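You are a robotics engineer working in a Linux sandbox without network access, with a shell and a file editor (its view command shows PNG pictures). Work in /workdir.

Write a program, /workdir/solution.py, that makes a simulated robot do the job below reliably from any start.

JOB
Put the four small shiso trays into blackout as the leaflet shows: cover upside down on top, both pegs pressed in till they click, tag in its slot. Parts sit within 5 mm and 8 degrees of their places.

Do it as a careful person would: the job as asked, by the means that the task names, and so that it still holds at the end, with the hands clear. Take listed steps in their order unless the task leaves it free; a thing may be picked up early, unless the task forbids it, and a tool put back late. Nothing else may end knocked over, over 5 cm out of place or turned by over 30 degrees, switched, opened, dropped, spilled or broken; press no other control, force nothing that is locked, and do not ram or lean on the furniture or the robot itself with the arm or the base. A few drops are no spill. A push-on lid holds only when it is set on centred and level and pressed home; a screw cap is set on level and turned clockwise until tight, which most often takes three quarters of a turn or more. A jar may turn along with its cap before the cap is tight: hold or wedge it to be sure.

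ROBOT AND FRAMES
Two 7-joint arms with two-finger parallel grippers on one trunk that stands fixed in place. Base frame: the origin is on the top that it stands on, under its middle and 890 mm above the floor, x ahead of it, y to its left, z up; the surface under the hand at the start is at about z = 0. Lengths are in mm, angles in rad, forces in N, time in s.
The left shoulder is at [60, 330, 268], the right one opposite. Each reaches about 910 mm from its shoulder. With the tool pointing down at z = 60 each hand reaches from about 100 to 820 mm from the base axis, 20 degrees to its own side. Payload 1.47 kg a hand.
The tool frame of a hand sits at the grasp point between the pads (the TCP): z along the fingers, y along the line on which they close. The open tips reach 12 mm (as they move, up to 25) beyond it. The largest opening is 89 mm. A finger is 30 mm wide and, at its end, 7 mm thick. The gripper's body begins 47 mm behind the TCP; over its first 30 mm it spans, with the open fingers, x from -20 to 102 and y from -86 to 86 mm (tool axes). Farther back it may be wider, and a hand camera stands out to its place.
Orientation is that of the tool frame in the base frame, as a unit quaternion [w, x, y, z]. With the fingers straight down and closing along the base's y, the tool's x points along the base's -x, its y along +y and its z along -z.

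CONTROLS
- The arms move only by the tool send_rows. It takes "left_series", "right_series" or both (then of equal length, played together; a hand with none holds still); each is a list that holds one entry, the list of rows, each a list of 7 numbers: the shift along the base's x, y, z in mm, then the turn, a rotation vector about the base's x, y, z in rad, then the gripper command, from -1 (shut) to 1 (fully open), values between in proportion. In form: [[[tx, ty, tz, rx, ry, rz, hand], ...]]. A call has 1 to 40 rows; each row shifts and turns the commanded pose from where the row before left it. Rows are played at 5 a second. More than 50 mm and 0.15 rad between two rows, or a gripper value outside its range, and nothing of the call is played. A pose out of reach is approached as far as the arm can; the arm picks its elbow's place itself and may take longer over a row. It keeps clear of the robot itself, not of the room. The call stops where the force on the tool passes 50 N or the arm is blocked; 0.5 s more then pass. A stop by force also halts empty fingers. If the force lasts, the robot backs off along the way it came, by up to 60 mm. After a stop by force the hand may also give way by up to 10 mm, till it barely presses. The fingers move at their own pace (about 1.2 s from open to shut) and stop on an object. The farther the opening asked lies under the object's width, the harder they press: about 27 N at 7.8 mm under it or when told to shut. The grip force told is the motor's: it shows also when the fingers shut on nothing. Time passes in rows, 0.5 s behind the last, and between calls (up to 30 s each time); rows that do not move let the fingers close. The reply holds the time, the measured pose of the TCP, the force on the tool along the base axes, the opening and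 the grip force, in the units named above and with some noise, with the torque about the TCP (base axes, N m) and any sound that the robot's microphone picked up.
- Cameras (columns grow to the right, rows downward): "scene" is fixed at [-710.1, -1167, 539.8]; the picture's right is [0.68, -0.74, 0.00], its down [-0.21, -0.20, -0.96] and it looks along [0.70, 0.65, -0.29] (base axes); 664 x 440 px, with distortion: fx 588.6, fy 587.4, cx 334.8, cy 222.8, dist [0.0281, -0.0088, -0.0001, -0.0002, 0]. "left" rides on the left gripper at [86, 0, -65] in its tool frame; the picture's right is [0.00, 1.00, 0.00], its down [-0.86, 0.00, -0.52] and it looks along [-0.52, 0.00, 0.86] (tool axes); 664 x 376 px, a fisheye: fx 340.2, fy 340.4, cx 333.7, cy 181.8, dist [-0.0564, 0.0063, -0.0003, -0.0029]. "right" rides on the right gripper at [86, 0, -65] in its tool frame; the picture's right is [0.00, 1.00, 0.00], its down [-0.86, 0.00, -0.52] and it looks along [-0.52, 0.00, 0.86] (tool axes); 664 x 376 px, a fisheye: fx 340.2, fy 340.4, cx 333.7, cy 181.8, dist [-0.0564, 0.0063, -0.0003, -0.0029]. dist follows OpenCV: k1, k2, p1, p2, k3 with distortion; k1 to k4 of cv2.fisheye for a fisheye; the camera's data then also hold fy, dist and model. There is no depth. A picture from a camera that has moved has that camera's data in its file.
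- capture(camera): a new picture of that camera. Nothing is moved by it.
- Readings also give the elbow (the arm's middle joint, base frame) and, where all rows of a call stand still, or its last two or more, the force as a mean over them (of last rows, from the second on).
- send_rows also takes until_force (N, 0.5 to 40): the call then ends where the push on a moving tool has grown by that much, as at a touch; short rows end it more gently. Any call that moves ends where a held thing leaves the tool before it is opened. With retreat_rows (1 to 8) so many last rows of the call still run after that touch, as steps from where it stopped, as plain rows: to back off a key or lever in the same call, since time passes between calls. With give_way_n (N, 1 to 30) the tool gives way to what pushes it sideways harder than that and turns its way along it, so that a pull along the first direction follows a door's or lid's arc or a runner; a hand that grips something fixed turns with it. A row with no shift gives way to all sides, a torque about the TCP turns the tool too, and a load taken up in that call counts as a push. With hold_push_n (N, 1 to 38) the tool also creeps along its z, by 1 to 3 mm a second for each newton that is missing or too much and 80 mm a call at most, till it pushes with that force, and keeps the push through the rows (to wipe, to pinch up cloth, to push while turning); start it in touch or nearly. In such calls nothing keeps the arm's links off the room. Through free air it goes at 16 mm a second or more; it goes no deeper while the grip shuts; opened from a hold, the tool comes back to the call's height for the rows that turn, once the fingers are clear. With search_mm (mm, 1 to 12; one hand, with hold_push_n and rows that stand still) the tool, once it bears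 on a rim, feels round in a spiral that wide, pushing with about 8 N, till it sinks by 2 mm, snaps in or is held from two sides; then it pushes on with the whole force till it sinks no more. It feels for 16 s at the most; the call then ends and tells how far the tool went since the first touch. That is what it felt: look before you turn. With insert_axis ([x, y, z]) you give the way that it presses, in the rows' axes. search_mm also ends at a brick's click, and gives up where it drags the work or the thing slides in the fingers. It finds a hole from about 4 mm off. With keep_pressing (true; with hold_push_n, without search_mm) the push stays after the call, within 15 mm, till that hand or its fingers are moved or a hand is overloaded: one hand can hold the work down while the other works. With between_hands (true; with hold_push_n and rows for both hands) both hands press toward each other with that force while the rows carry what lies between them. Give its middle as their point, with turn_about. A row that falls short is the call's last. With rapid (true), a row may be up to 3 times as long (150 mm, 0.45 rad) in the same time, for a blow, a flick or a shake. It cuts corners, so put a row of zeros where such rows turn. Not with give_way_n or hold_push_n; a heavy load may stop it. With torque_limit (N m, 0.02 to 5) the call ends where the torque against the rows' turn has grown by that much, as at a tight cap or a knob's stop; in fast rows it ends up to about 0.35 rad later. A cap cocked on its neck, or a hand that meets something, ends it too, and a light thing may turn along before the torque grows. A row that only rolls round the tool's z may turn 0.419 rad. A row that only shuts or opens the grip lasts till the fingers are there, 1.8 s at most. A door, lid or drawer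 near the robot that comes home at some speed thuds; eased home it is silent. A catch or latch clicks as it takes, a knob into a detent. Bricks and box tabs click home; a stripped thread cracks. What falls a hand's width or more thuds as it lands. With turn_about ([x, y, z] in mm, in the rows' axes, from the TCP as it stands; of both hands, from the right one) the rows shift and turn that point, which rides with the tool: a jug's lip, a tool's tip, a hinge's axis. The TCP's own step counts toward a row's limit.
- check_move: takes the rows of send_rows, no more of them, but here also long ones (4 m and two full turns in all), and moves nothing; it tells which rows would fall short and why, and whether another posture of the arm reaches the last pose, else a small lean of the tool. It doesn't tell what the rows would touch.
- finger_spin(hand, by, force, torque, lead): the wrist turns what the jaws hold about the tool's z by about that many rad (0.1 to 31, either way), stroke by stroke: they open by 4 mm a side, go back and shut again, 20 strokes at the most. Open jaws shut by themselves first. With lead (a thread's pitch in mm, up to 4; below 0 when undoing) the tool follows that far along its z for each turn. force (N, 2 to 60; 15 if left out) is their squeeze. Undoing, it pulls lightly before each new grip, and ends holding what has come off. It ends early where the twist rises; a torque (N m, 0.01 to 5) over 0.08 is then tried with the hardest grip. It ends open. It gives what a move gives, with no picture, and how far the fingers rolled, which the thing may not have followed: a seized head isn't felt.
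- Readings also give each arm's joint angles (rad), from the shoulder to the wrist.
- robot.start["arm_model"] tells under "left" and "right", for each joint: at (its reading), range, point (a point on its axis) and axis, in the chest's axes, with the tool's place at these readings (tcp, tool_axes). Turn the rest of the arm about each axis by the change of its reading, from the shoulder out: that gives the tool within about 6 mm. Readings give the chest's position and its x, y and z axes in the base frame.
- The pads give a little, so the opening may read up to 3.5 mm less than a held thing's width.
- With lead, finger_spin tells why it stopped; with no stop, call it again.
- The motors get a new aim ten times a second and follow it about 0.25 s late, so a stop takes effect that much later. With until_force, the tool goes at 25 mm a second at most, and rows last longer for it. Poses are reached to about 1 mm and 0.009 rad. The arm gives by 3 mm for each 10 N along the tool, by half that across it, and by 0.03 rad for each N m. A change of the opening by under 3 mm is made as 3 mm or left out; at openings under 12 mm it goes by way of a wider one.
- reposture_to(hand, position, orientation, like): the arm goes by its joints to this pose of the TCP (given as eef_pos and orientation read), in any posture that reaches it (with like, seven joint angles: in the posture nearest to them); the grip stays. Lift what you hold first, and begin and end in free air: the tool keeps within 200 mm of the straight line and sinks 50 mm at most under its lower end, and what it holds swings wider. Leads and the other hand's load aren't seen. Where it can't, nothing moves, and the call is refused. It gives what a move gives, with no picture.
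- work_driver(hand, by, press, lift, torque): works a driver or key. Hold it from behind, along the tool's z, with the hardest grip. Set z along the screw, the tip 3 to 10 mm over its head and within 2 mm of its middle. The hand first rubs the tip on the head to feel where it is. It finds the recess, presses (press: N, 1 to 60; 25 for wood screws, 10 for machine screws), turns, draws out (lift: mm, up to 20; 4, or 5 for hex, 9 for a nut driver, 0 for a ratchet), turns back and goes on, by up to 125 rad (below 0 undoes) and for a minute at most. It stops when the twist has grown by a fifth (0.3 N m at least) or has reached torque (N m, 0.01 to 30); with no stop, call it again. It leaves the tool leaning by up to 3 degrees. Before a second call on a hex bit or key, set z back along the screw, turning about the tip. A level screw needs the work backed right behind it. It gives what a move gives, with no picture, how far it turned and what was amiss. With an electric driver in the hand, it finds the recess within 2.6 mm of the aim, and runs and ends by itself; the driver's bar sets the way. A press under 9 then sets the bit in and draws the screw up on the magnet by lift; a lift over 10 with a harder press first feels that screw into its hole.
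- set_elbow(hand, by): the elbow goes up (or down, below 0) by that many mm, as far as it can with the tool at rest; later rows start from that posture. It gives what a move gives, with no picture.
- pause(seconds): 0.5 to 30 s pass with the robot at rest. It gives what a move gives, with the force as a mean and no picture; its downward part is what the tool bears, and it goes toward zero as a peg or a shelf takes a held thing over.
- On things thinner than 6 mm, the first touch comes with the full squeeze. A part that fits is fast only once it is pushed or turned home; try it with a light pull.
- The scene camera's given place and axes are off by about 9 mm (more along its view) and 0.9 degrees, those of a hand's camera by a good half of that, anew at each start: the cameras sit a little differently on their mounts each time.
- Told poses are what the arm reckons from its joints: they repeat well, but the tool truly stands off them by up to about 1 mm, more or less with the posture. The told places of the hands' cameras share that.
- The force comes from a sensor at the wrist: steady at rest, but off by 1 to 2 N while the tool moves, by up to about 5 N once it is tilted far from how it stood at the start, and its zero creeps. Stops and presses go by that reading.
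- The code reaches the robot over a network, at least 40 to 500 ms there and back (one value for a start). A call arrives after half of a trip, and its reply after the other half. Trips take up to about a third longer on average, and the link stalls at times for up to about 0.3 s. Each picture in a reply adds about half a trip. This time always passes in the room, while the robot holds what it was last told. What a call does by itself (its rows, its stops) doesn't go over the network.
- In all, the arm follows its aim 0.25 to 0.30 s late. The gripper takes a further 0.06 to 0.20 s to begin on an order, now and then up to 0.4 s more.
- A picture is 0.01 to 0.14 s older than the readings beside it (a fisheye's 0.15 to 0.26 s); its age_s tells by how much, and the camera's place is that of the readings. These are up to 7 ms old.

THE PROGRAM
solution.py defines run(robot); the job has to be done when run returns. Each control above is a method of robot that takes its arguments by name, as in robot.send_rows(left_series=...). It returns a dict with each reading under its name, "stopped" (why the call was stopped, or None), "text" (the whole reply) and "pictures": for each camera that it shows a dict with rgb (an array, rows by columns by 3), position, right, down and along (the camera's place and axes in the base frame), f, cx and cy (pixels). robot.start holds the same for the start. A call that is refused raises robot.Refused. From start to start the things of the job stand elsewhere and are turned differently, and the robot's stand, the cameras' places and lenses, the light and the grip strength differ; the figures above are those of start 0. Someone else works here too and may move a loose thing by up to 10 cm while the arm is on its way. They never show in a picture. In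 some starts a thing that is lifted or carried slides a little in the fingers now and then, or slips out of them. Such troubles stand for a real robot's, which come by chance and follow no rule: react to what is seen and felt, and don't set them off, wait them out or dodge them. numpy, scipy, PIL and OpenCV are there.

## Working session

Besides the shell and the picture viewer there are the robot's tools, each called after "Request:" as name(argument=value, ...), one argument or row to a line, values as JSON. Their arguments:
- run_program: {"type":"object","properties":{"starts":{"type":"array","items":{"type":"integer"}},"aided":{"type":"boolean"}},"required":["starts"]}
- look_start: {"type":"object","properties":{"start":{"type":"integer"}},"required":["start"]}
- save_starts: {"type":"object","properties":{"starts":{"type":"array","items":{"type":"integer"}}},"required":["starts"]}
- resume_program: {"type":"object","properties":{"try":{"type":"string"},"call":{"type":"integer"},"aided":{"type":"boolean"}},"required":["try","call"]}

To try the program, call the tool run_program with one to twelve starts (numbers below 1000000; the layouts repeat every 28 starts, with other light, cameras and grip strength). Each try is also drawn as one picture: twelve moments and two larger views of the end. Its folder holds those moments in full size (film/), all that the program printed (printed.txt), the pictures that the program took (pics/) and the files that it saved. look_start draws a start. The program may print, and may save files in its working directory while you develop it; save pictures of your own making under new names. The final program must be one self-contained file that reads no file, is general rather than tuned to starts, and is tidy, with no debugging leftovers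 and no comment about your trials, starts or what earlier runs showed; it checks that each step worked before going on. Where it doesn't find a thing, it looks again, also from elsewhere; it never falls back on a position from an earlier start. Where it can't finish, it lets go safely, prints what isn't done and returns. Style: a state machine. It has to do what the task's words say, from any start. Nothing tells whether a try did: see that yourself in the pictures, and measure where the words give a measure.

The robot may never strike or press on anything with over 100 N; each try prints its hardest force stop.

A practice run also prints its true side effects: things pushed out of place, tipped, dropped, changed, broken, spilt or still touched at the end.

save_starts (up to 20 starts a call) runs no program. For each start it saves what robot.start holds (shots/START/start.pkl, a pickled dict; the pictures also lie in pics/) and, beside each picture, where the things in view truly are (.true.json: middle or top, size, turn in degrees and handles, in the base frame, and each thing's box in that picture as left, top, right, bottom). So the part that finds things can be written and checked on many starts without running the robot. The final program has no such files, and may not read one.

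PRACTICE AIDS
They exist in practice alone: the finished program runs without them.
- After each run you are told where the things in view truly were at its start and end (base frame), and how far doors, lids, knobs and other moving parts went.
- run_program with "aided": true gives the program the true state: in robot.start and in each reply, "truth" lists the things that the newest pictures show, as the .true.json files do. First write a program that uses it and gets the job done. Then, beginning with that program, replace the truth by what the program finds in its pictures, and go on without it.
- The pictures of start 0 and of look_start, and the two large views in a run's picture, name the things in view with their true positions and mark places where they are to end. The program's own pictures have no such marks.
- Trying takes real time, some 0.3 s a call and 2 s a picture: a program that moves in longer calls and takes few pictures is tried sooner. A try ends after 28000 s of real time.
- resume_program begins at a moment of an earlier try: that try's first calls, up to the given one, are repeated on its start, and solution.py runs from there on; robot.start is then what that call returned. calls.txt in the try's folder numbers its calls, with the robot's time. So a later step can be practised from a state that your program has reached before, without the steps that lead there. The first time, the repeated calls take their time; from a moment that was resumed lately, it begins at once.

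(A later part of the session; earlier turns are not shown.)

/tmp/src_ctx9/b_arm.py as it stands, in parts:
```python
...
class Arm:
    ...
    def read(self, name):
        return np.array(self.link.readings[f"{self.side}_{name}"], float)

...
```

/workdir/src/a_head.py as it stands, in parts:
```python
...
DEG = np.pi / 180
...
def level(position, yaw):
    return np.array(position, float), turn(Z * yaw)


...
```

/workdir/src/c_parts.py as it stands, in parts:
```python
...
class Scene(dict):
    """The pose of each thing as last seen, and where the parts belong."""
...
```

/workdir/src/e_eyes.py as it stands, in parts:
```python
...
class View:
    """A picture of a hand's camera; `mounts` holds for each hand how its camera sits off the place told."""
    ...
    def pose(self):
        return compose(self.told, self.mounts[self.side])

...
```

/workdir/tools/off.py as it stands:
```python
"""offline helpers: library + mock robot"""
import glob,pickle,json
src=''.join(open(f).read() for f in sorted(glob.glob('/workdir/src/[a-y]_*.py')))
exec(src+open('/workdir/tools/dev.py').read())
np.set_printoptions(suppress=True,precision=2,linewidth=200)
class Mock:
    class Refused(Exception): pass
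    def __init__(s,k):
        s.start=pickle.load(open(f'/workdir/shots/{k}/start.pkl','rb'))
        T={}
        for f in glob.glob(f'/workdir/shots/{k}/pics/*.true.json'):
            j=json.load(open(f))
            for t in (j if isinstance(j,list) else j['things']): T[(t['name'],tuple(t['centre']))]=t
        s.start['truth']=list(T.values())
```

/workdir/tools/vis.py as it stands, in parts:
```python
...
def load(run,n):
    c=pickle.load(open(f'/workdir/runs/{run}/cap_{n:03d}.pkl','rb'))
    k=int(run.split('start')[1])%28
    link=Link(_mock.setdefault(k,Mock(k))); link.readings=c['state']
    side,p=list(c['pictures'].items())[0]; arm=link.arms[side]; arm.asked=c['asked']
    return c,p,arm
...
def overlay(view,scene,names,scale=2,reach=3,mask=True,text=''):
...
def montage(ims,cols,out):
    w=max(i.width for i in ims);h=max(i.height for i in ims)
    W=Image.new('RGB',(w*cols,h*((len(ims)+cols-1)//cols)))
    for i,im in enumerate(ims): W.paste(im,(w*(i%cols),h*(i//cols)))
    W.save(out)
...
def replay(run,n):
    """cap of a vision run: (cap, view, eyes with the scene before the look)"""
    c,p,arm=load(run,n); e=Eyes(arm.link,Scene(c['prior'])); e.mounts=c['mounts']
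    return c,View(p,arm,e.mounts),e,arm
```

```bash
cd /workdir && cat > tools/sect.sh <<'E'
#!/bin/bash
# sect.sh run from-pattern nlines [width]
grep -v GLIDE /workdir/runs/$1/log.txt | sed "s/\['stopped in row/[/; s/send_rows//; s/; the commanded pose.*//; s/  */ /g" | cut -c1-${4:-140} | awk "/$2/{f=1} f" | head -${3:-40}
E
chmod +x tools/sect.sh; tools/sect.sh 042_start45 "== lay_cover" 100
```

```text
== lay_cover cover 347.9
 plan right 2.6 tilt 55 args [1.0, 0.52, 3.14, 0.96, -1.0, 0.0, 0.17, 0.0]
 see 28 cover [244.4, -71.0, 47.7] yaw 84 tilt 1 ERR [0.6, -3.1, -0.3] ttilt 0 moved 1.8
 right 5 381.9 [387.6, -85.5, 61.2] F [-0.2, 0.6, 0.0] w 39.9 []
== gauge_hang cover 398.2
 right 3 402.6 [410.1, 269.1, 316.5] F [0.8, 0.2, 1.1] w 25.9 [ 18 (right hand): TOUCH']
 hang 4.0
 right 4 413.9 [150.9, 217.6, 73.1] F [0.1, 0.3, 0.6] w 25.9 [ 8 (right hand): TOUCH']
 plan right 0.2 tilt 25 args [0.0, 0.0]
 see 29 cover [291.7, 232.7, 50.9] yaw -84 tilt 178 ERR [-0.3, 1.1, 0.9] ttilt 178 moved 12.5
 plan left 0.3 tilt 25 args [5.5, 0.87]
 see 30 tray [286.0, 267.5, 48.0] yaw -89 tilt 0 ERR [0.2, -0.5, -0.0] ttilt 0 moved 0.6
 see 30 cover [288.9, 236.2, 47.8] yaw -85 tilt 178 ERR [-2.9, 4.7, -2.2] ttilt 178 moved 5.4
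 plan right 0.4 tilt 25 args [1.57, 0.0]
 see 31 tray [285.6, 267.4, 48.0] yaw -89 tilt 0 ERR [-0.2, -0.6, -0.0] ttilt 0 moved 0.4
 see 31 cover [290.6, 231.3, 50.1] yaw -84 tilt 178 ERR [-1.3, -0.3, 0.1] ttilt 178 moved 5.7
== place_peg peg 1 462.7
== peg_to_rack peg 1 462.7
 plan left 1.6 tilt 45 args [3.0, 0.0]
 see 32 peg 1 [117.4, 476.0, 9.0] yaw -10 tilt 90 ERR [-0.6, 1.0, 0.0] ttilt 90 moved 1.5
 left 5 506.1 [135.9, 468.8, 30.0] F [-0.4, 0.5, 0.0] w 25.5 []
 REFUSED reposture_to left [ 0.18 0.12 -0.46 2.27 1.58 -0.29 -0.14] [ 0.42 0.03 -0.75 2.1 1.07 0.07 -0.13] it found no way there; nothing mo
 plan left 1.2 tilt 45 args [3.0, 0.0]
 see 33 board [312.2, 227.6, 8.0] yaw -1 tilt 0 moved 1.0
 see 33 peg 1 [181.8, 545.6, 103.3] yaw -1 tilt 2 ERR [0.8, -0.4, 0.3] ttilt 2 moved 1.5
== seek peg 1 525.2 [201.56 545.88 66.65]
 left 3 529.4 [201.3, 545.6, 68.4] F [-0.3, 0.3, -0.2] w 17.5 []
 left 5 535.2 [202.7, 545.8, 54.9] F [-0.3, 0.2, 0.3] w 17.5 [ 11 (left hand): TOUCH']
 see 34 peg 1 [184.5, 545.8, 30.9] yaw -8 tilt 1 ERR [2.5, -1.2, 1.9] ttilt 0 moved 4.8
== place_peg peg 1 540.2
== peg_to_tray peg 1 540.2
 plan left 1.8 tilt 44 args [5.0, 0.52]
 see 35 peg 1 [184.6, 547.3, 30.9] yaw -7 tilt 1 ERR [2.6, 0.3, 1.9] ttilt 0 moved 1.5
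 left 5 553.5 [195.9, 552.1, 61.2] F [-0.4, 0.4, -0.2] w 26.2 []
 plan left 2.2 tilt 45 args [5.0, 1.4]
 see 36 tray [284.8, 267.9, 48.0] yaw -89 tilt 0 ERR [-1.0, -0.1, -0.0] ttilt 0 moved 0.9
 see 36 cover [289.4, 230.2, 51.3] yaw -85 tilt 178 ERR [-2.2, -1.2, 1.3] ttilt 178 moved 2.1
 see 36 peg 1 [151.8, 267.1, 126.2] yaw -129 tilt 2 ERR [-1.2, -0.9, 0.2] ttilt 1 moved 3.0
== seek peg 1 566.2 [154.66 203.95 110.29]
 left 3 572.0 [154.0, 204.0, 111.8] F [0.2, 0.7, -0.1] w 17.5 []
 left 5 575.4 [154.8, 203.5, 105.3] F [0.0, 0.9, 0.2] w 17.5 []
== seek peg 1 578.7 [149.42 251.99 98.46]
 left 5 582.1 [149.2, 252.0, 93.5] F [0.3, 1.6, 0.8] w 17.5 []
 see 37 tray [284.9, 268.2, 48.0] yaw -89 tilt 0 ERR [-0.9, 0.2, -0.0] ttilt 0 moved 0.3
 see 37 cover [289.4, 248.5, 48.9] yaw -89 tilt 179 ERR [-1.1, 5.6, -1.1] ttilt 179 moved 18.5
 see 37 peg 1 [150.7, 265.3, 61.8] yaw -129 tilt 0 ERR [-1.3, -0.7, 0.8] ttilt 3 moved 0.9
== press_peg peg 1 587.1
== place_peg peg 1 587.1
== peg_to_tray peg 1 587.1
 plan left 2.7 tilt 22 args [3.0, 1.57]
 see 38 peg 1 [151.1, 265.6, 60.4] yaw -129 tilt 0 ERR [-0.9, -0.4, -0.6] ttilt 3 moved 1.6
 left 5 605.3 [155.6, 262.3, 91.7] F [-0.1, 0.2, 0.6] w 26.2 [ 6 (left hand): TOUCH']
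 plan left 1.2 tilt 22 args [3.0, -0.35]
 see 39 tray [285.4, 267.6, 48.0] yaw -89 tilt 0 ERR [-0.4, -0.4, -0.0] ttilt 0 moved 0.8
 see 39 cover [289.0, 243.2, 50.8] yaw -89 tilt 179 ERR [-1.0, -0.3, 0.8] ttilt 179 moved 5.7
 see 39 peg 1 [419.4, 268.5, 129.2] yaw -109 tilt 1 ERR [0.4, -0.5, 1.2] ttilt 3 moved 2.2
== seek peg 1 617.5 [427.45 245.2 104.78]
 left 3 622.8 [427.5, 245.6, 106.7] F [-0.3, 0.3, 0.0] w 17.5 []
 left 5 627.5 [427.5, 245.6, 99.9] F [-0.2, 0.2, 0.0] w 17.5 []
== seek peg 1 629.7 [423.89 269.44 95.86]
 left 632.6 [424.7, 269.5, 98.4] F [-0.9, -5.4, 6.3] w 17.5 []
 left 5 634.7 [423.5, 271.7, 90.8] F [0.0, -0.5, 0.0] w 17.5 [ 7 (left hand): TOUCH']
 see 40 tray [285.5, 268.2, 48.0] yaw -88 tilt 0 ERR [-0.2, -0.8, -0.0] ttilt 0 moved 0.5
 see 40 cover [290.1, 238.5, 51.5] yaw -76 tilt 179 ERR [0.2, 0.0, 1.5] ttilt 178 moved 4.9
 see 40 peg 1 [422.5, 270.9, 64.8] yaw -113 tilt 4 ERR [2.5, -2.1, 3.8] ttilt 2 moved 5.6
== press_peg peg 1 640.4
 plan left 0.2 tilt 0 args [0.52, 0.0, -1.0]
 left 3 655.2 [420.5, 272.0, 102.9] F [-0.1, 0.5, 0.5] w 0.0 [ 11 (left hand): TOUCH']
 left 658.0 [420.4, 271.8, 102.0] F [-0.8, 0.4, 5.8] w 0.0 []
 left 659.5 [421.2, 271.4, 101.1] F [-1.7, 0.2, 8.1] w 0.0 []
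 left 660.9 [420.3, 271.8, 100.5] F [-0.9, 0.1, 9.7] w 0.0 []
 left 662.3 [420.8, 271.6, 100.0] F [-2.0, 0.1, 12.5] w 0.0 []
 left 663.7 [420.4, 272.0, 96.7] F [0.1, -0.5, 8.7] w 0.0 ['heard: snap']
 see 41 tray [286.1, 268.4, 48.0] yaw -88 tilt 0 ERR [-0.7, -0.6, -0.0] ttilt 0 moved 0.6
 see 41 cover [291.1, 238.8, 51.5] yaw -75 tilt 179 ERR [0.2, 0.3, -0.5] ttilt 178 moved 1.0
 see 41 peg 1 [422.2, 273.3, 59.6] yaw 2 tilt 1 ERR [2.2, 1.3, 4.6] ttilt 0 moved 6.4
== place_peg peg 2 669.9
== shift_part peg 2 669.9
 plan left 2.6 tilt 25 args [7.0, 0.0]
 see 42 peg 2 [170.2, 584.4, 17.0] yaw 147 tilt 90 ERR [-1.8, 0.4, 0.0] ttilt 90 moved 0.7
 left 5 698.3 [175.7, 578.4, 39.2] F [0.0, 0.7, 0.3] w 38.1 []
shift_part: the fingers missed peg 2
== recover peg 2 700.4
== find_again peg 2 704.0
 plan left 0.6 tilt 25 args [3.14, 0.0]
 found 43 True 0.8 45 peg 2 [168.4, 585.3, 17.0] yaw -54 tilt 90 ERR [-0.6, 0.3, 0.0] ttilt 90
== place_peg peg 2 716.9
== shift_part peg 2 716.9
 plan left 2.2 tilt 25 args [3.0, 0.0]
 see 44 peg 2 [167.6, 585.7, 17.0] yaw -53 tilt 90 ERR [-1.4, 0.7, 0.0] ttilt 90 moved 0.9
 left 5 742.5 [175.6, 575.3, 38.3] F [-0.5, 0.7, 0.3] w 30.8 []
shift_part: the fingers missed peg 2
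== recover peg 2 744.3
== find_again peg 2 748.4
 plan left 0.5 tilt 25 args [3.14, 0.0]
 found 45 True 0.79 46 peg 2 [167.8, 587.4, 17.0] yaw -87 tilt 90 ERR [-1.2, 1.4, 0.0] ttilt 90
== place_peg peg 2 762.9
== shift_part peg 2 762.9
 plan left 1.9 tilt 0 args [0.0, 0.0]
 see 46 peg 2 [167.1, 586.9, 17.0] yaw 109 tilt 90 ERR [-1.9, 0.9, 0.0] ttilt 90 moved 0.9
```

View /workdir/runs/042_start45/film.png

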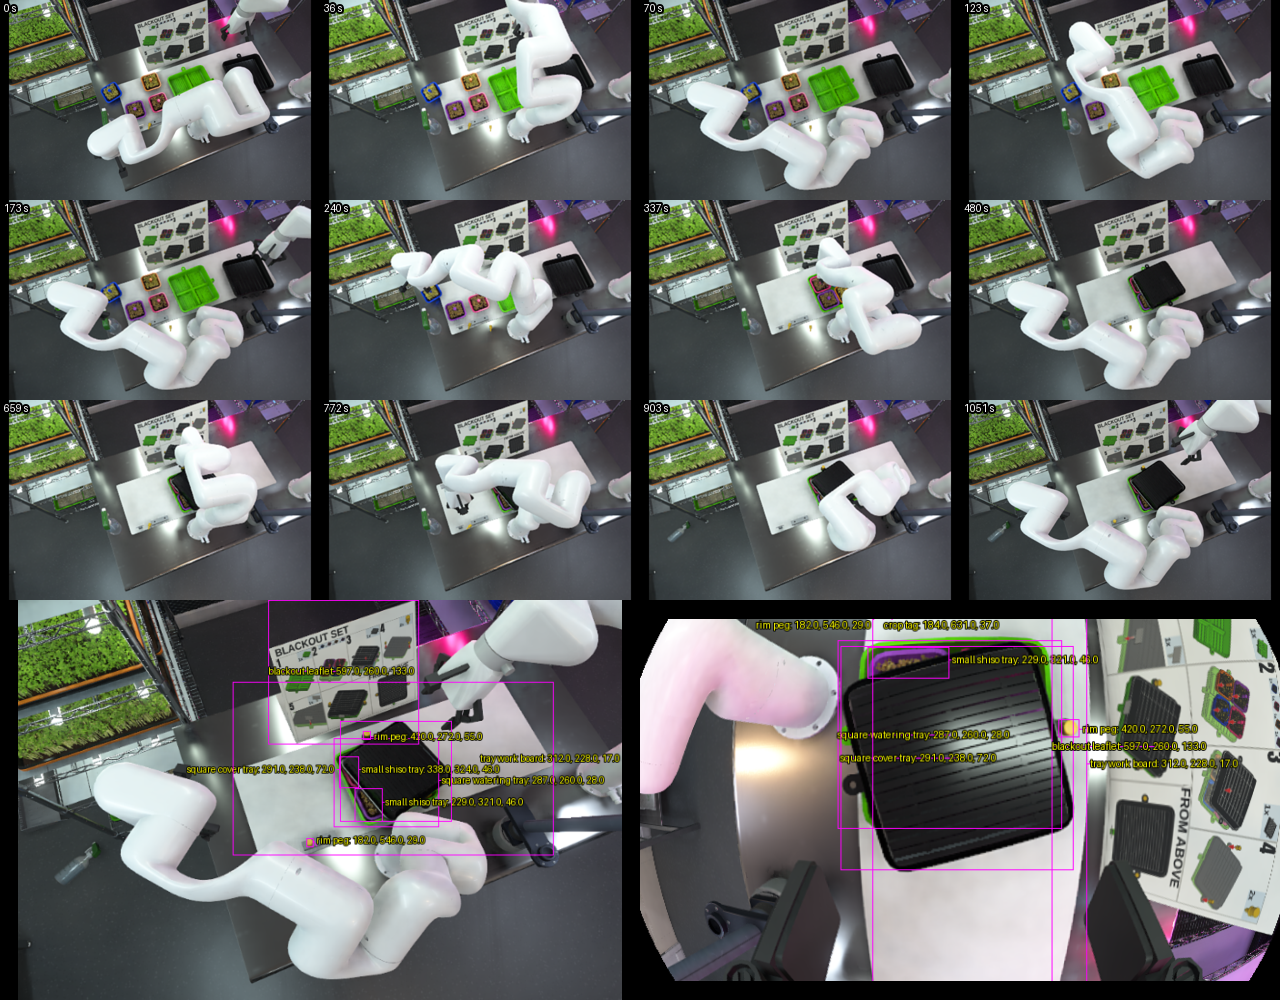

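```bash
cd /workdir && tools/sect.sh 042_start45 "see 46" 36; grep -E "found.*(bottle|leaflet)" runs/042_start45/log.txt; grep -n -B8 -A1 "was blocked" runs/042_start45/log.txt | head -12 | cut -c1-190
```

```text
 see 46 peg 2 [167.1, 586.9, 17.0] yaw 109 tilt 90 ERR [-1.9, 0.9, 0.0] ttilt 90 moved 0.9
 left 5 788.4 [170.4, 578.7, 35.1] F [-0.3, 0.7, 0.5] w 25.9 []
 plan left 0.9 tilt 0 args [0.0, 0.0]
 left 3 803.5 [271.0, 597.8, 35.1] F [-0.4, 0.7, 0.9] w 17.5 [ 9 (left hand): TOUCH']
 see 47 peg 2 [271.6, 589.7, 17.0] yaw -132 tilt 90 ERR [-0.4, -0.3, 0.0] ttilt 90 moved 1.3
== place_peg peg 2 808.5
== peg_to_rack peg 2 808.5
 reposture_to left 819.7 [282.0, 621.7, 111.1] F [-0.7, 0.6, 0.5] w 26.2 ['the left wrist leant on something, up to 47 N', 'hardest press of
 reposture_to left 820.9 [283.9, 622.0, 111.9] F [-0.6, 0.3, 0.7] w 26.2 ['the left wrist leant on something, up to 55 N', 'hardest press of
peg_to_rack: stopped (left hand): the arm was blocked (hand on something outside)
== recover peg 2 820.9
 reposture_to right 822.0 [233.6, -784.0, 337.6] F [0.6, 0.1, 0.4] w 88.9 ['the left wrist leant on something, up to 11 N', 'hardest press o
 left 824.4 [283.8, 622.1, 112.1] F [-0.6, 0.8, 0.3] w 88.9 ['the left wrist leant on something, up to 8 N', 'hardest press of base, trunk o
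 reposture_to left 825.9 [254.0, 618.9, 160.1] F [-0.2, 0.9, 0.2] w 88.9 ['the left wrist leant on something, up to 8 N', 'hardest press of 
 reposture_to left 827.3 [232.4, 608.1, 209.7] F [-0.4, 0.7, 0.8] w 88.9 ['hardest press of base, trunk or arm so far: 54 N']
 reposture_to left 828.8 [220.9, 589.8, 251.6] F [-0.4, 0.9, 0.5] w 88.9 ['hardest press of base, trunk or arm so far: 54 N']
 plan left 0.3 tilt 25 args [0.0, 0.0]
 see 48 peg 2 [271.1, 590.0, 17.0] yaw 105 tilt 90 ERR [-0.9, 0.0, 0.0] ttilt 90 moved 0.6
== place_peg peg 2 830.1
== peg_to_rack peg 2 830.1
 reposture_to right 835.5 [233.7, -784.0, 337.7] F [0.4, 0.2, 0.3] w 88.9 ['hardest press of base, trunk or arm so far: 54 N']
 left 837.9 [221.3, 589.8, 251.9] F [-0.2, 1.0, 0.6] w 25.9 ['hardest press of base, trunk or arm so far: 54 N']
 reposture_to left 839.3 [228.6, 602.3, 217.3] F [-0.2, 0.6, 0.4] w 25.9 ['hardest press of base, trunk or arm so far: 54 N']
 reposture_to left 840.7 [242.1, 609.5, 177.7] F [-0.3, 0.8, 0.7] w 25.9 ['hardest press of base, trunk or arm so far: 54 N']
 reposture_to left 842.1 [257.4, 613.1, 137.6] F [-0.5, 0.7, 0.6] w 25.9 ['hardest press of base, trunk or arm so far: 54 N']
 reposture_to left 843.5 [271.5, 614.0, 100.8] F [-0.9, 0.9, 0.6] w 25.9 ['hardest press of base, trunk or arm so far: 54 N']
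 plan left 1.3 tilt 58 args [1.0, 0.0]
 see 49 peg 2 [270.6, 590.2, 17.0] yaw 95 tilt 90 ERR [-1.4, 0.2, 0.0] ttilt 90 moved 0.5
 left 847.2 [271.7, 614.4, 60.4] F [-0.6, 0.8, 0.6] w 25.9 ['hardest press of base, trunk or arm so far: 54 N']
 left 848.6 [271.4, 614.2, 61.7] F [-0.8, 0.8, 0.4] w 25.9 ['hardest press of base, trunk or arm so far: 54 N']
 left 5 850.9 [271.5, 614.0, 35.6] F [-0.6, 0.7, 0.5] w 25.9 ['hardest press of base, trunk or arm so far: 54 N']
 left 852.9 [271.4, 613.9, 35.6] F [-0.8, 0.6, 0.7] w 17.5 ['hardest press of base, trunk or arm so far: 54 N']
 left 855.1 [271.5, 613.7, 101.0] F [-0.8, 1.0, 0.3] w 17.5 ['hardest press of base, trunk or arm so far: 54 N']
 reposture_to left 857.3 [238.9, 565.6, 111.1] F [-0.8, 0.7, 0.1] w 17.5 ['hardest press of base, trunk or arm so far: 54 N']
 reposture_to left 859.6 [201.3, 545.4, 126.0] F [-0.3, 0.8, 0.3] w 17.5 ['hardest press of base, trunk or arm so far: 54 N']
 left 861.0 [199.9, 545.7, 125.6] F [-0.3, 0.6, 0.0] w 17.5 ['hardest press of base, trunk or arm so far: 54 N']
   found 8 True 0.49 525 leaflet [502.5, 257.7, 0.0] yaw 1 tilt 0
   found 8 True 0.2 48 bottle [668.4, 841.9, 0.0] yaw 69 tilt 0
344-== place_peg peg 2 808.5
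345-== peg_to_rack peg 2 808.5
346-      GLIDE right 1.53 0.0 0.02 [0.59, -0.73, -1.31, 1.7, -0.68, 1.58, -1.22] [0.59, -0.73, -1.31, 1.7, -0.68, 1.58, -1.22]
347-      GLIDE left 1.95 0.83 0.07 [-0.92, -0.21, 0.02, 2.68, 0.0, 0.67, 0.64] [-1.12, -0.05, 0.16, 2.44, 0.05, 0.96, -0.19]
348-      GLIDE left 1.9 0.85 0.06 [-1.12, -0.05, 0.16, 2.44, 0.05, 0.96, -0.19] [-1.41, 0.12, 0.38, 2.2, 0.11, 1.24, -1.04]
349-      GLIDE left 1.9 0.77 0.05 [-1.41, 0.12, 0.38, 2.2, 0.11, 1.24, -1.04] [-1.57, 0.4, 0.55, 1.99, 0.08, 1.45, -1.81]
350-      reposture_to left  819.7 [282.0, 621.7, 111.1] F [-0.7, 0.6, 0.5] w 26.2 ['the left wrist leant on something, up to 47 N', 'hardest press of base, trunk or arm so far: 47 N']
351-      GLIDE left 1.2 0.02 0.72 [-1.57, 0.4, 0.55, 1.99, 0.08, 1.45, -1.81] [-1.56, 0.4, 0.55, 1.98, 0.08, 1.46, -1.83]
352:      reposture_to left  820.9 [283.9, 622.0, 111.9] F [-0.6, 0.3, 0.7] w 26.2 ['the left wrist leant on something, up to 55 N', 'hardest press of base, trunk or arm so far: 54 N', 'stop
353:peg_to_rack: stopped (left hand): the arm was blocked (hand on something outside); the commanded pose is now the measured one
354-== recover peg 2 820.9
```

```bash
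cd /workdir && for f in runs/03[89]*/log.txt runs/04*/log.txt; do echo $(echo $f | cut -c6-16) $(grep -E "found.*(bottle)" $f | cut -c10-60); done | awk '{printf "%s | ", $0; if (NR%2==0) print ""}'; cat > /tmp/t5.py <<'E'
import sys; exec(open('/workdir/tools/vis.py').read())
ims=[]
for run in ['042_start45','042_start47','042_start53']:
  c,v,e,arm=replay(run,20)
  for n in (1,2,3):
    _,p,arm=load(run,n); v=View(p,arm,e.mounts)
    sc=Scene(bottle=level([239,763,0],170*DEG))
    ims.append(overlay(v,sc,[],scale=0.66,mask=True))
montage(ims,3,'view/m.png')
E
python3 /tmp/t5.py
```

```text
038_start28 8 True 0.58 225 bottle [239.9, 364.3, 0.0] yaw 168 | 038_start30 8 True 0.75 239 bottle [240.8, 413.5, -0.0] yaw 170 | 
038_start31 8 True 0.73 226 bottle [239.1, 364.2, 0.0] yaw 170 | 038_start32 8 True 0.67 239 bottle [239.1, 465.2, -0.0] yaw 170 | 
038_start33 8 True 0.71 229 bottle [239.2, 363.7, 0.0] yaw 170 | 038_start34 8 True 0.73 240 bottle [240.0, 463.1, -0.0] yaw 170 | 
039_start35 8 True 0.63 41 bottle [235.9, 663.4, -0.0] yaw 170 | 039_start36 8 True 0.74 232 bottle [239.2, 364.0, 0.0] yaw 170 | 
039_start37 8 True 0.71 225 bottle [239.6, 363.5, -0.0] yaw 170 | 040_start36 8 True 0.74 232 bottle [239.1, 364.0, 0.0] yaw 170 | 
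040_start37 8 True 0.7 225 bottle [239.6, 363.8, -0.0] yaw 170 | 040_start38 8 True 0.7 224 bottle [239.2, 364.0, 0.0] yaw 171 t | 
040_start39 8 True 0.73 230 bottle [239.6, 363.3, -0.0] yaw 171 | 041_start40 8 True 0.73 240 bottle [239.0, 463.9, -0.0] yaw 171 | 
041_start41 8 True 0.72 229 bottle [239.0, 363.4, -0.0] yaw 171 | 041_start42 8 True 0.73 245 bottle [240.0, 413.3, 0.0] yaw 170 | 
041_start43 8 True 0.74 228 bottle [239.6, 363.2, -0.0] yaw 170 | 042_start44 8 True 0.75 250 bottle [240.2, 413.3, 0.0] yaw 170 | 
042_start45 8 True 0.2 48 bottle [668.4, 841.9, 0.0] yaw 69 til | 042_start46 8 True 0.6 244 bottle [239.3, 463.0, -0.0] yaw 171 | 
042_start47 8 False 0.15 93 bottle 16 True 0.43 80 bottle [256.7, 780.2, 0.0] yaw 93 t | 042_start48 8 True 0.64 245 bottle [240.8, 462.8, -0.0] yaw 170 | 
042_start49 8 True 0.72 229 bottle [239.8, 363.0, -0.0] yaw 170 | 042_start50 8 True 0.72 234 bottle [238.9, 362.5, -0.0] yaw 170 | 
042_start51 8 True 0.73 235 bottle [238.6, 463.5, -0.0] yaw 171 | 042_start52 8 True 0.72 232 bottle [239.8, 362.1, -0.0] yaw 170 | 
042_start53 8 False 0.17 43 bottle 16 True 0.66 85 bottle [236.9, 763.2, -0.0] yaw 170 | 042_start54 8 True 0.75 233 bottle [239.2, 462.7, -0.0] yaw 171 | 
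042_start55 8 True 0.76 237 bottle [240.6, 414.0, -0.0] yaw 170 | 
```

View /workdir/view/m.png

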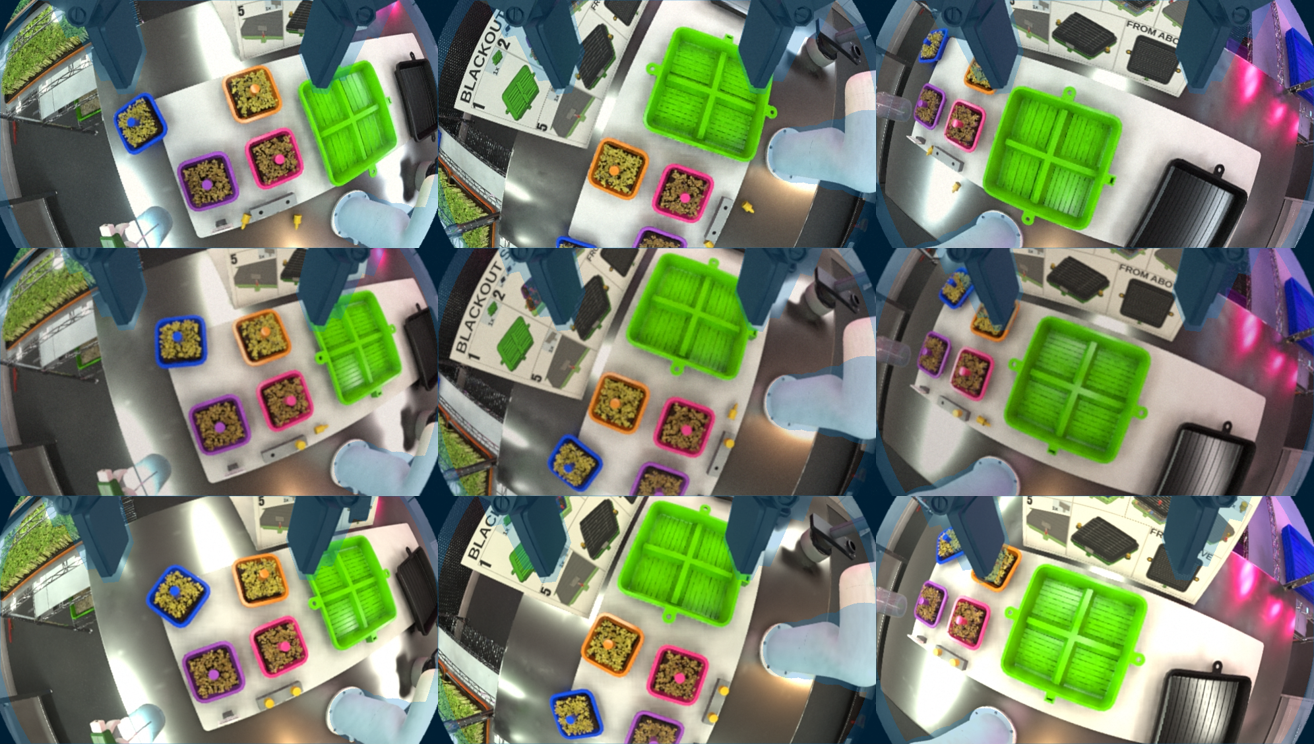

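```bash
cd /workdir && for r in 041_start41 042_start51 042_start52 042_start50; do echo "-- $r"; grep -v GLIDE runs/$r/log.txt | sed "s/\['stopped in row/[/; s/send_rows//; s/; the commanded pose.*//; s/  */ /g" | cut -c1-130 | grep -m1 -B3 -A4 "fingers missed"; done; echo; for r in 042_start51 042_start53 042_start55; do echo "-- $r"; grep -v GLIDE runs/$r/log.txt | sed "s/\['stopped in row/[/; s/send_rows//; s/; the commanded pose.*//; s/  */ /g" | cut -c1-130 | grep -m1 -B24 -A3 "no way to take"; done
```

```text
-- 041_start41
 plan left 0.6 tilt 0 args [0.0, 0.0, 1.0, 3.14, 0.0]
 see 15 orange [422.9, 56.0, 8.0] yaw 90 tilt 0 ERR [-0.1, 1.0, -0.5] ttilt 0 moved 0.5
 left 5 194.5 [422.8, 56.2, 81.5] F [0.1, 0.1, 0.0] w 44.4 []
seat_pot: the fingers missed orange
== recover orange 196.5
== find_again orange 199.9
 plan left 0.2 tilt 25 args [5.5, 0.0]
 found 16 True 0.91 200 orange [411.3, 111.6, 8.0] yaw -1 tilt 0 ERR [0.3, 1.6, -0.5] ttilt 0
-- 042_start51
 plan right 0.3 tilt 0 args [0.0, 0.0, 1.0, 3.14, 0.0]
 see 24 pink [281.0, 158.5, 8.0] yaw 1 tilt 0 ERR [1.0, -0.5, -0.5] ttilt 0 moved 1.3
 right 5 315.5 [280.6, 158.9, 81.8] F [0.2, 0.1, -0.1] w 43.2 []
seat_pot: the fingers missed pink
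== recover pink 317.3
== find_again pink 321.1
 plan right 0.2 tilt 25 args [1.57, 0.0]
 found 25 True 0.94 201 pink [330.8, 159.4, 8.0] yaw 1 tilt 0 ERR [-0.2, -0.6, -0.5] ttilt 0
-- 042_start52
 plan right 0.2 tilt 0 args [5.76, 0.0, 1.0, 3.14, 0.0]
 see 24 pink [296.4, 41.9, 8.0] yaw 8 tilt 0 ERR [0.4, -0.1, -0.5] ttilt 0 moved 0.7
 right 5 291.3 [296.0, 41.8, 80.6] F [-0.1, 0.2, 0.2] w 43.7 []
seat_pot: the fingers missed pink
== recover pink 293.1
== find_again pink 296.6
 plan right 0.2 tilt 25 args [3.14, 0.0]
 found 25 True 0.93 205 pink [336.1, 80.3, 8.0] yaw 6 tilt 0 ERR [0.1, -0.7, -0.5] ttilt 0
-- 042_start50
 plan right 2.3 tilt 25 args [11.0, 0.0]
 see 32 peg 1 [199.7, 26.3, 17.0] yaw -179 tilt 90 ERR [-0.3, 0.3, 0.0] ttilt 90 moved 1.4
 right 5 394.4 [215.1, 23.1, 38.7] F [-0.1, 0.3, -0.1] w 31.1 []
shift_part: the fingers missed peg 1
== recover peg 1 396.2
== find_again peg 1 399.8
 plan right 0.3 tilt 25 args [0.79, 0.0]
 found 33 True 0.77 45 peg 1 [199.7, 24.8, 17.0] yaw -17 tilt 90 ERR [-0.3, 0.8, 0.0] ttilt 90

-- 042_start51
 right 5 599.9 [291.0, -277.0, 37.5] F [-0.9, -0.1, 0.9] w 25.9 [ 7 (right hand): TOUCH']
 plan right 0.6 tilt 32 args [1.0, 0.0]
 see 41 tray [335.0, -77.7, 48.0] yaw 180 tilt 0 ERR [1.0, -0.6, -0.0] ttilt 0 moved 1.8
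 see 41 cover [334.5, -78.0, 48.2] yaw -180 tilt 180 ERR [0.5, -0.2, 0.1] ttilt 180 moved 0.9
 see 41 peg 1 [334.7, 57.3, 126.4] yaw 90 tilt 5 ERR [0.7, 0.3, -0.6] ttilt 2 moved 1.1
== seek peg 1 613.2 [334.34 77.86 95.49]
 right 3 618.0 [333.9, 78.4, 97.2] F [-0.6, -0.2, -0.3] w 17.5 []
 right 5 622.4 [334.2, 77.9, 90.1] F [-0.5, 0.1, -0.2] w 17.5 []
== seek peg 1 623.6 [335.13 78.27 88.38]
 right 5 626.8 [335.4, 79.1, 83.5] F [-0.2, 1.1, 0.8] w 17.5 []
 see 42 tray [334.7, -77.9, 48.0] yaw 180 tilt 0 ERR [0.7, -0.9, -0.0] ttilt 0 moved 0.4
 see 42 cover [334.5, -78.1, 48.2] yaw 180 tilt 180 ERR [0.5, -0.3, 0.2] ttilt 180 moved 0.1
 see 42 peg 1 [335.1, 61.7, 64.5] yaw 89 tilt 1 ERR [0.1, 4.7, 2.5] ttilt 2 moved 5.7
== press_peg peg 1 631.0
 plan right 0.2 tilt 0 args [-0.52, 0.0, -1.0]
 right 3 644.0 [335.5, 55.7, 103.7] F [-0.7, -0.4, 0.5] w 0.0 [ 10 (right hand): TOUCH']
 right 647.8 [335.4, 55.9, 101.9] F [-1.3, -1.3, 7.1] w 0.0 []
 right 649.1 [335.5, 55.8, 101.4] F [-1.7, -1.3, 8.2] w 0.0 []
 right 650.3 [335.5, 55.5, 100.9] F [-1.5, -2.0, 10.7] w 0.0 []
 right 651.6 [335.3, 55.1, 96.5] F [-1.7, -1.5, 6.5] w 0.0 ['heard: snap']
 see 43 tray [334.6, -77.1, 48.0] yaw 180 tilt 0 ERR [-0.4, -0.1, -0.0] ttilt 0 moved 0.8
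 see 43 cover [334.7, -77.5, 48.2] yaw 180 tilt 180 ERR [0.7, -0.6, 0.2] ttilt 180 moved 0.6
 see 43 peg 1 [336.1, 58.4, 57.8] yaw 90 tilt 2 ERR [1.1, 1.4, 3.8] ttilt 0 moved 4.6
== place_peg peg 2 657.1
place_peg: no way to take peg 2
== recover peg 2 657.1
 plan right 0.2 tilt 25 args [0.79, 0.0]
 see 44 peg 2 [250.6, 56.3, 17.0] yaw -178 tilt 90 ERR [-0.4, 0.3, 0.0] ttilt 90 moved 1.2
-- 042_start53
 see 42 peg 2 [342.4, 357.3, 63.4] yaw 30 tilt 0 ERR [-0.6, 3.3, 2.4] ttilt 0 moved 2.0
== press_peg peg 2 569.4
 plan left 0.3 tilt 0 args [-0.52, 0.0, -1.0]
 left 3 581.1 [343.2, 354.3, 102.7] F [-0.5, -0.5, 0.7] w 0.0 [ 10 (left hand): TOUCH']
 left 583.6 [343.2, 354.3, 101.7] F [-0.6, -0.4, 6.2] w 0.0 []
 left 584.8 [343.5, 354.2, 101.2] F [-0.9, -0.3, 8.3] w 0.0 []
 left 586.1 [343.8, 354.7, 100.3] F [-1.3, -1.4, 10.6] w 0.0 []
 left 587.3 [343.0, 354.5, 97.0] F [-0.3, -0.4, 6.1] w 0.0 ['heard: snap']
 see 43 tray [341.2, 220.5, 48.0] yaw 179 tilt 0 ERR [-0.8, -0.4, -0.0] ttilt 0 moved 0.2
 see 43 cover [328.7, 219.9, 48.0] yaw 174 tilt 180 ERR [-0.3, -1.1, -0.0] ttilt 180 moved 0.4
 see 43 peg 2 [343.6, 356.6, 59.6] yaw 90 tilt 3 ERR [0.6, 2.6, 4.6] ttilt 1 moved 6.1
== place_peg peg 1 592.7
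== peg_to_tray peg 1 592.7
 plan left 1.2 tilt 22 args [3.0, 1.57]
 see 44 peg 1 [187.4, 514.6, 28.9] yaw -3 tilt 0 ERR [0.4, -0.4, -0.1] ttilt 0 moved 1.4
 left 5 606.3 [187.5, 520.7, 60.3] F [-0.4, -0.5, 0.3] w 25.9 []
 reposture_to left 613.9 [385.5, 301.9, 159.2] F [-0.5, -0.2, 0.2] w 0.0 ['heard: thud', 'stopped (left hand): the held thing left
peg_to_tray: stopped (left hand): the held thing left the tool
== recover peg 1 613.9
== find_again peg 1 618.4
 plan left 0.4 tilt 25 args [1.57, 0.0]
 plan left 0.3 tilt 20 args [0.79, 0.79]
 found 46 True 0.72 84 peg 1 [492.4, 225.8, 12.4] yaw -108 tilt 87 ERR [0.4, -1.2, -0.6] ttilt 87
== place_peg peg 1 635.3
place_peg: no way to take peg 1
== recover peg 1 635.3
 plan left 0.2 tilt 25 args [0.0, 0.0]
 see 47 peg 1 [492.1, 226.1, 12.4] yaw -109 tilt 87 ERR [0.1, -0.9, -0.6] ttilt 87 moved 0.4
-- 042_start55
 see 41 peg 2 [275.5, -330.3, 17.0] yaw -2 tilt 90 ERR [-0.5, -0.3, 0.0] ttilt 90 moved 0.3
 right 5 618.1 [296.0, -330.1, 38.7] F [-2.6, -1.7, 2.5] w 25.6 []
 plan right 0.6 tilt 45 args [3.0, 0.0]
 see 42 tray [340.5, -129.3, 48.0] yaw 180 tilt 0 ERR [-0.5, -0.3, 0.0] ttilt 0 moved 0.3
 see 42 cover [331.3, -127.8, 48.0] yaw 177 tilt 180 ERR [-0.7, 1.2, 0.0] ttilt 180 moved 2.2
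 see 42 peg 2 [339.5, -264.9, 126.5] yaw -90 tilt 1 ERR [0.5, -1.9, 0.5] ttilt 1 moved 1.1
== seek peg 2 628.8 [ 324.26 -281.54 92.84]
 right 3 633.8 [324.2, -282.1, 95.0] F [0.9, -1.2, -0.4] w 17.6 []
 right 5 638.2 [324.7, -282.1, 88.0] F [0.5, -2.4, 0.5] w 17.6 []
== seek peg 2 640.1 [ 340.55 -283.18 86.85]
 right 5 642.9 [340.4, -283.1, 86.0] F [0.6, -0.9, 1.2] w 17.6 [ 5 (right hand): TOUCH']
 right 5 648.1 [342.8, -282.6, 87.0] F [-1.8, -0.2, 0.1] w 17.6 [ 4 (right hand): TOUCH']
 right 5 652.1 [342.5, -281.0, 85.5] F [1.0, -1.2, 0.8] w 17.6 [ 5 (right hand): TOUCH']
 right 5 656.4 [340.6, -281.4, 84.3] F [1.4, -1.6, -1.8] w 17.6 [ 6 (right hand): TOUCH']
 see 43 tray [340.5, -129.6, 48.0] yaw -180 tilt 0 ERR [-0.5, -0.6, 0.0] ttilt 0 moved 0.3
 see 43 cover [341.0, -128.2, 48.0] yaw 180 tilt 180 ERR [0.0, 0.8, 0.0] ttilt 180 moved 9.7
 see 43 peg 2 [340.7, -256.5, 66.7] yaw -90 tilt 6 ERR [-0.3, -2.5, 0.7] ttilt 32 moved 5.9
== press_peg peg 2 660.8
 plan right 0.3 tilt 0 args [0.52, 0.0, -1.0]
 right 3 673.9 [341.1, -263.6, 109.0] F [-0.4, -0.1, 1.1] w 0.0 [ 7 (right hand): TOUCH']
 see 44 tray [341.0, -129.6, 48.0] yaw 180 tilt 0 ERR [-0.0, -0.6, 0.0] ttilt 0 moved 0.5
 see 44 cover [340.7, -128.5, 48.0] yaw 180 tilt 180 ERR [-0.3, 0.5, 0.0] ttilt 180 moved 0.5
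 see 44 peg 2 [341.7, -256.8, 70.1] yaw -91 tilt 29 ERR [0.7, -2.8, 4.1] ttilt 32 moved 3.5
== place_peg peg 2 677.9
place_peg: no way to take peg 2
== recover peg 2 677.9
 plan right 0.2 tilt 25 args [4.71, 0.0]
 see 45 peg 2 [341.2, -256.4, 70.2] yaw -91 tilt 29 ERR [0.2, -2.4, 4.2] ttilt 32 moved 0.7
```

```bash
cd /workdir && cat > /tmp/t5.py <<'E'
import sys; exec(open('/workdir/tools/vis.py').read())
ims=[]
for run,n in [('042_start51',44),('042_start53',47),('042_start55',45),('042_start55',43)]:
    c,v,e,arm=replay(run,n); ims.append(overlay(v,e.scene,[],scale=1,mask=False))
montage(ims,2,'view/m.png')
E
python3 /tmp/t5.py; grep -E "peg 2" runs/042_start51/log.txt | head -8 | cut -c1-120;  tools/sect.sh 042_start51 "== place_peg" 12
```

```text
   found 14 True 0.65 246 peg 2 [130.5, 63.9, 9.0] yaw 102 tilt 90 ERR [-0.5, 0.9, 0.0] ttilt 90
== peg_to_tray peg 2 456.1
   see 34  peg 2 [131.0, 63.9, 9.0] yaw 114 tilt 90 ERR [-0.0, 0.9, 0.0] ttilt 90 moved 0.5
   see 35  peg 2 [335.1, 59.5, 126.3] yaw 90 tilt 0 ERR [0.1, 1.5, -0.7] ttilt 0 moved 1.4
== seek peg 2 488.2 [334.2   77.37  93.07]
== seek peg 2 499.3 [334.75  78.11  87.06]
   see 36  peg 2 [333.4, 51.3, 65.6] yaw 90 tilt 14 ERR [0.4, 2.3, 0.6] ttilt 30 moved 7.5
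== press_peg peg 2 505.8
== place_peg peg 1 456.1
== peg_to_tray peg 2 456.1
 plan left 1.6 tilt 45 args [3.0, 0.0]
 see 34 peg 2 [131.0, 63.9, 9.0] yaw 114 tilt 90 ERR [-0.0, 0.9, 0.0] ttilt 90 moved 0.5
 left 5 473.2 [134.1, 44.2, 29.3] F [0.2, -0.8, 0.6] w 25.7 []
 plan left 0.7 tilt 45 args [3.0, 0.0]
 see 35 tray [335.2, -75.6, 48.0] yaw -180 tilt 0 ERR [0.2, 0.3, -0.0] ttilt 0 moved 0.4
 see 35 cover [335.0, -76.4, 48.0] yaw -180 tilt 180 ERR [1.0, 0.6, -0.0] ttilt 180 moved 1.4
 see 35 peg 2 [335.1, 59.5, 126.3] yaw 90 tilt 0 ERR [0.1, 1.5, -0.7] ttilt 0 moved 1.4
== seek peg 2 488.2 [334.2 77.37 93.07]
 left 3 493.6 [333.7, 76.9, 94.6] F [0.9, -0.5, 0.4] w 17.5 []
 left 5 498.1 [334.5, 77.8, 88.2] F [0.6, -0.4, 0.2] w 17.5 []
```

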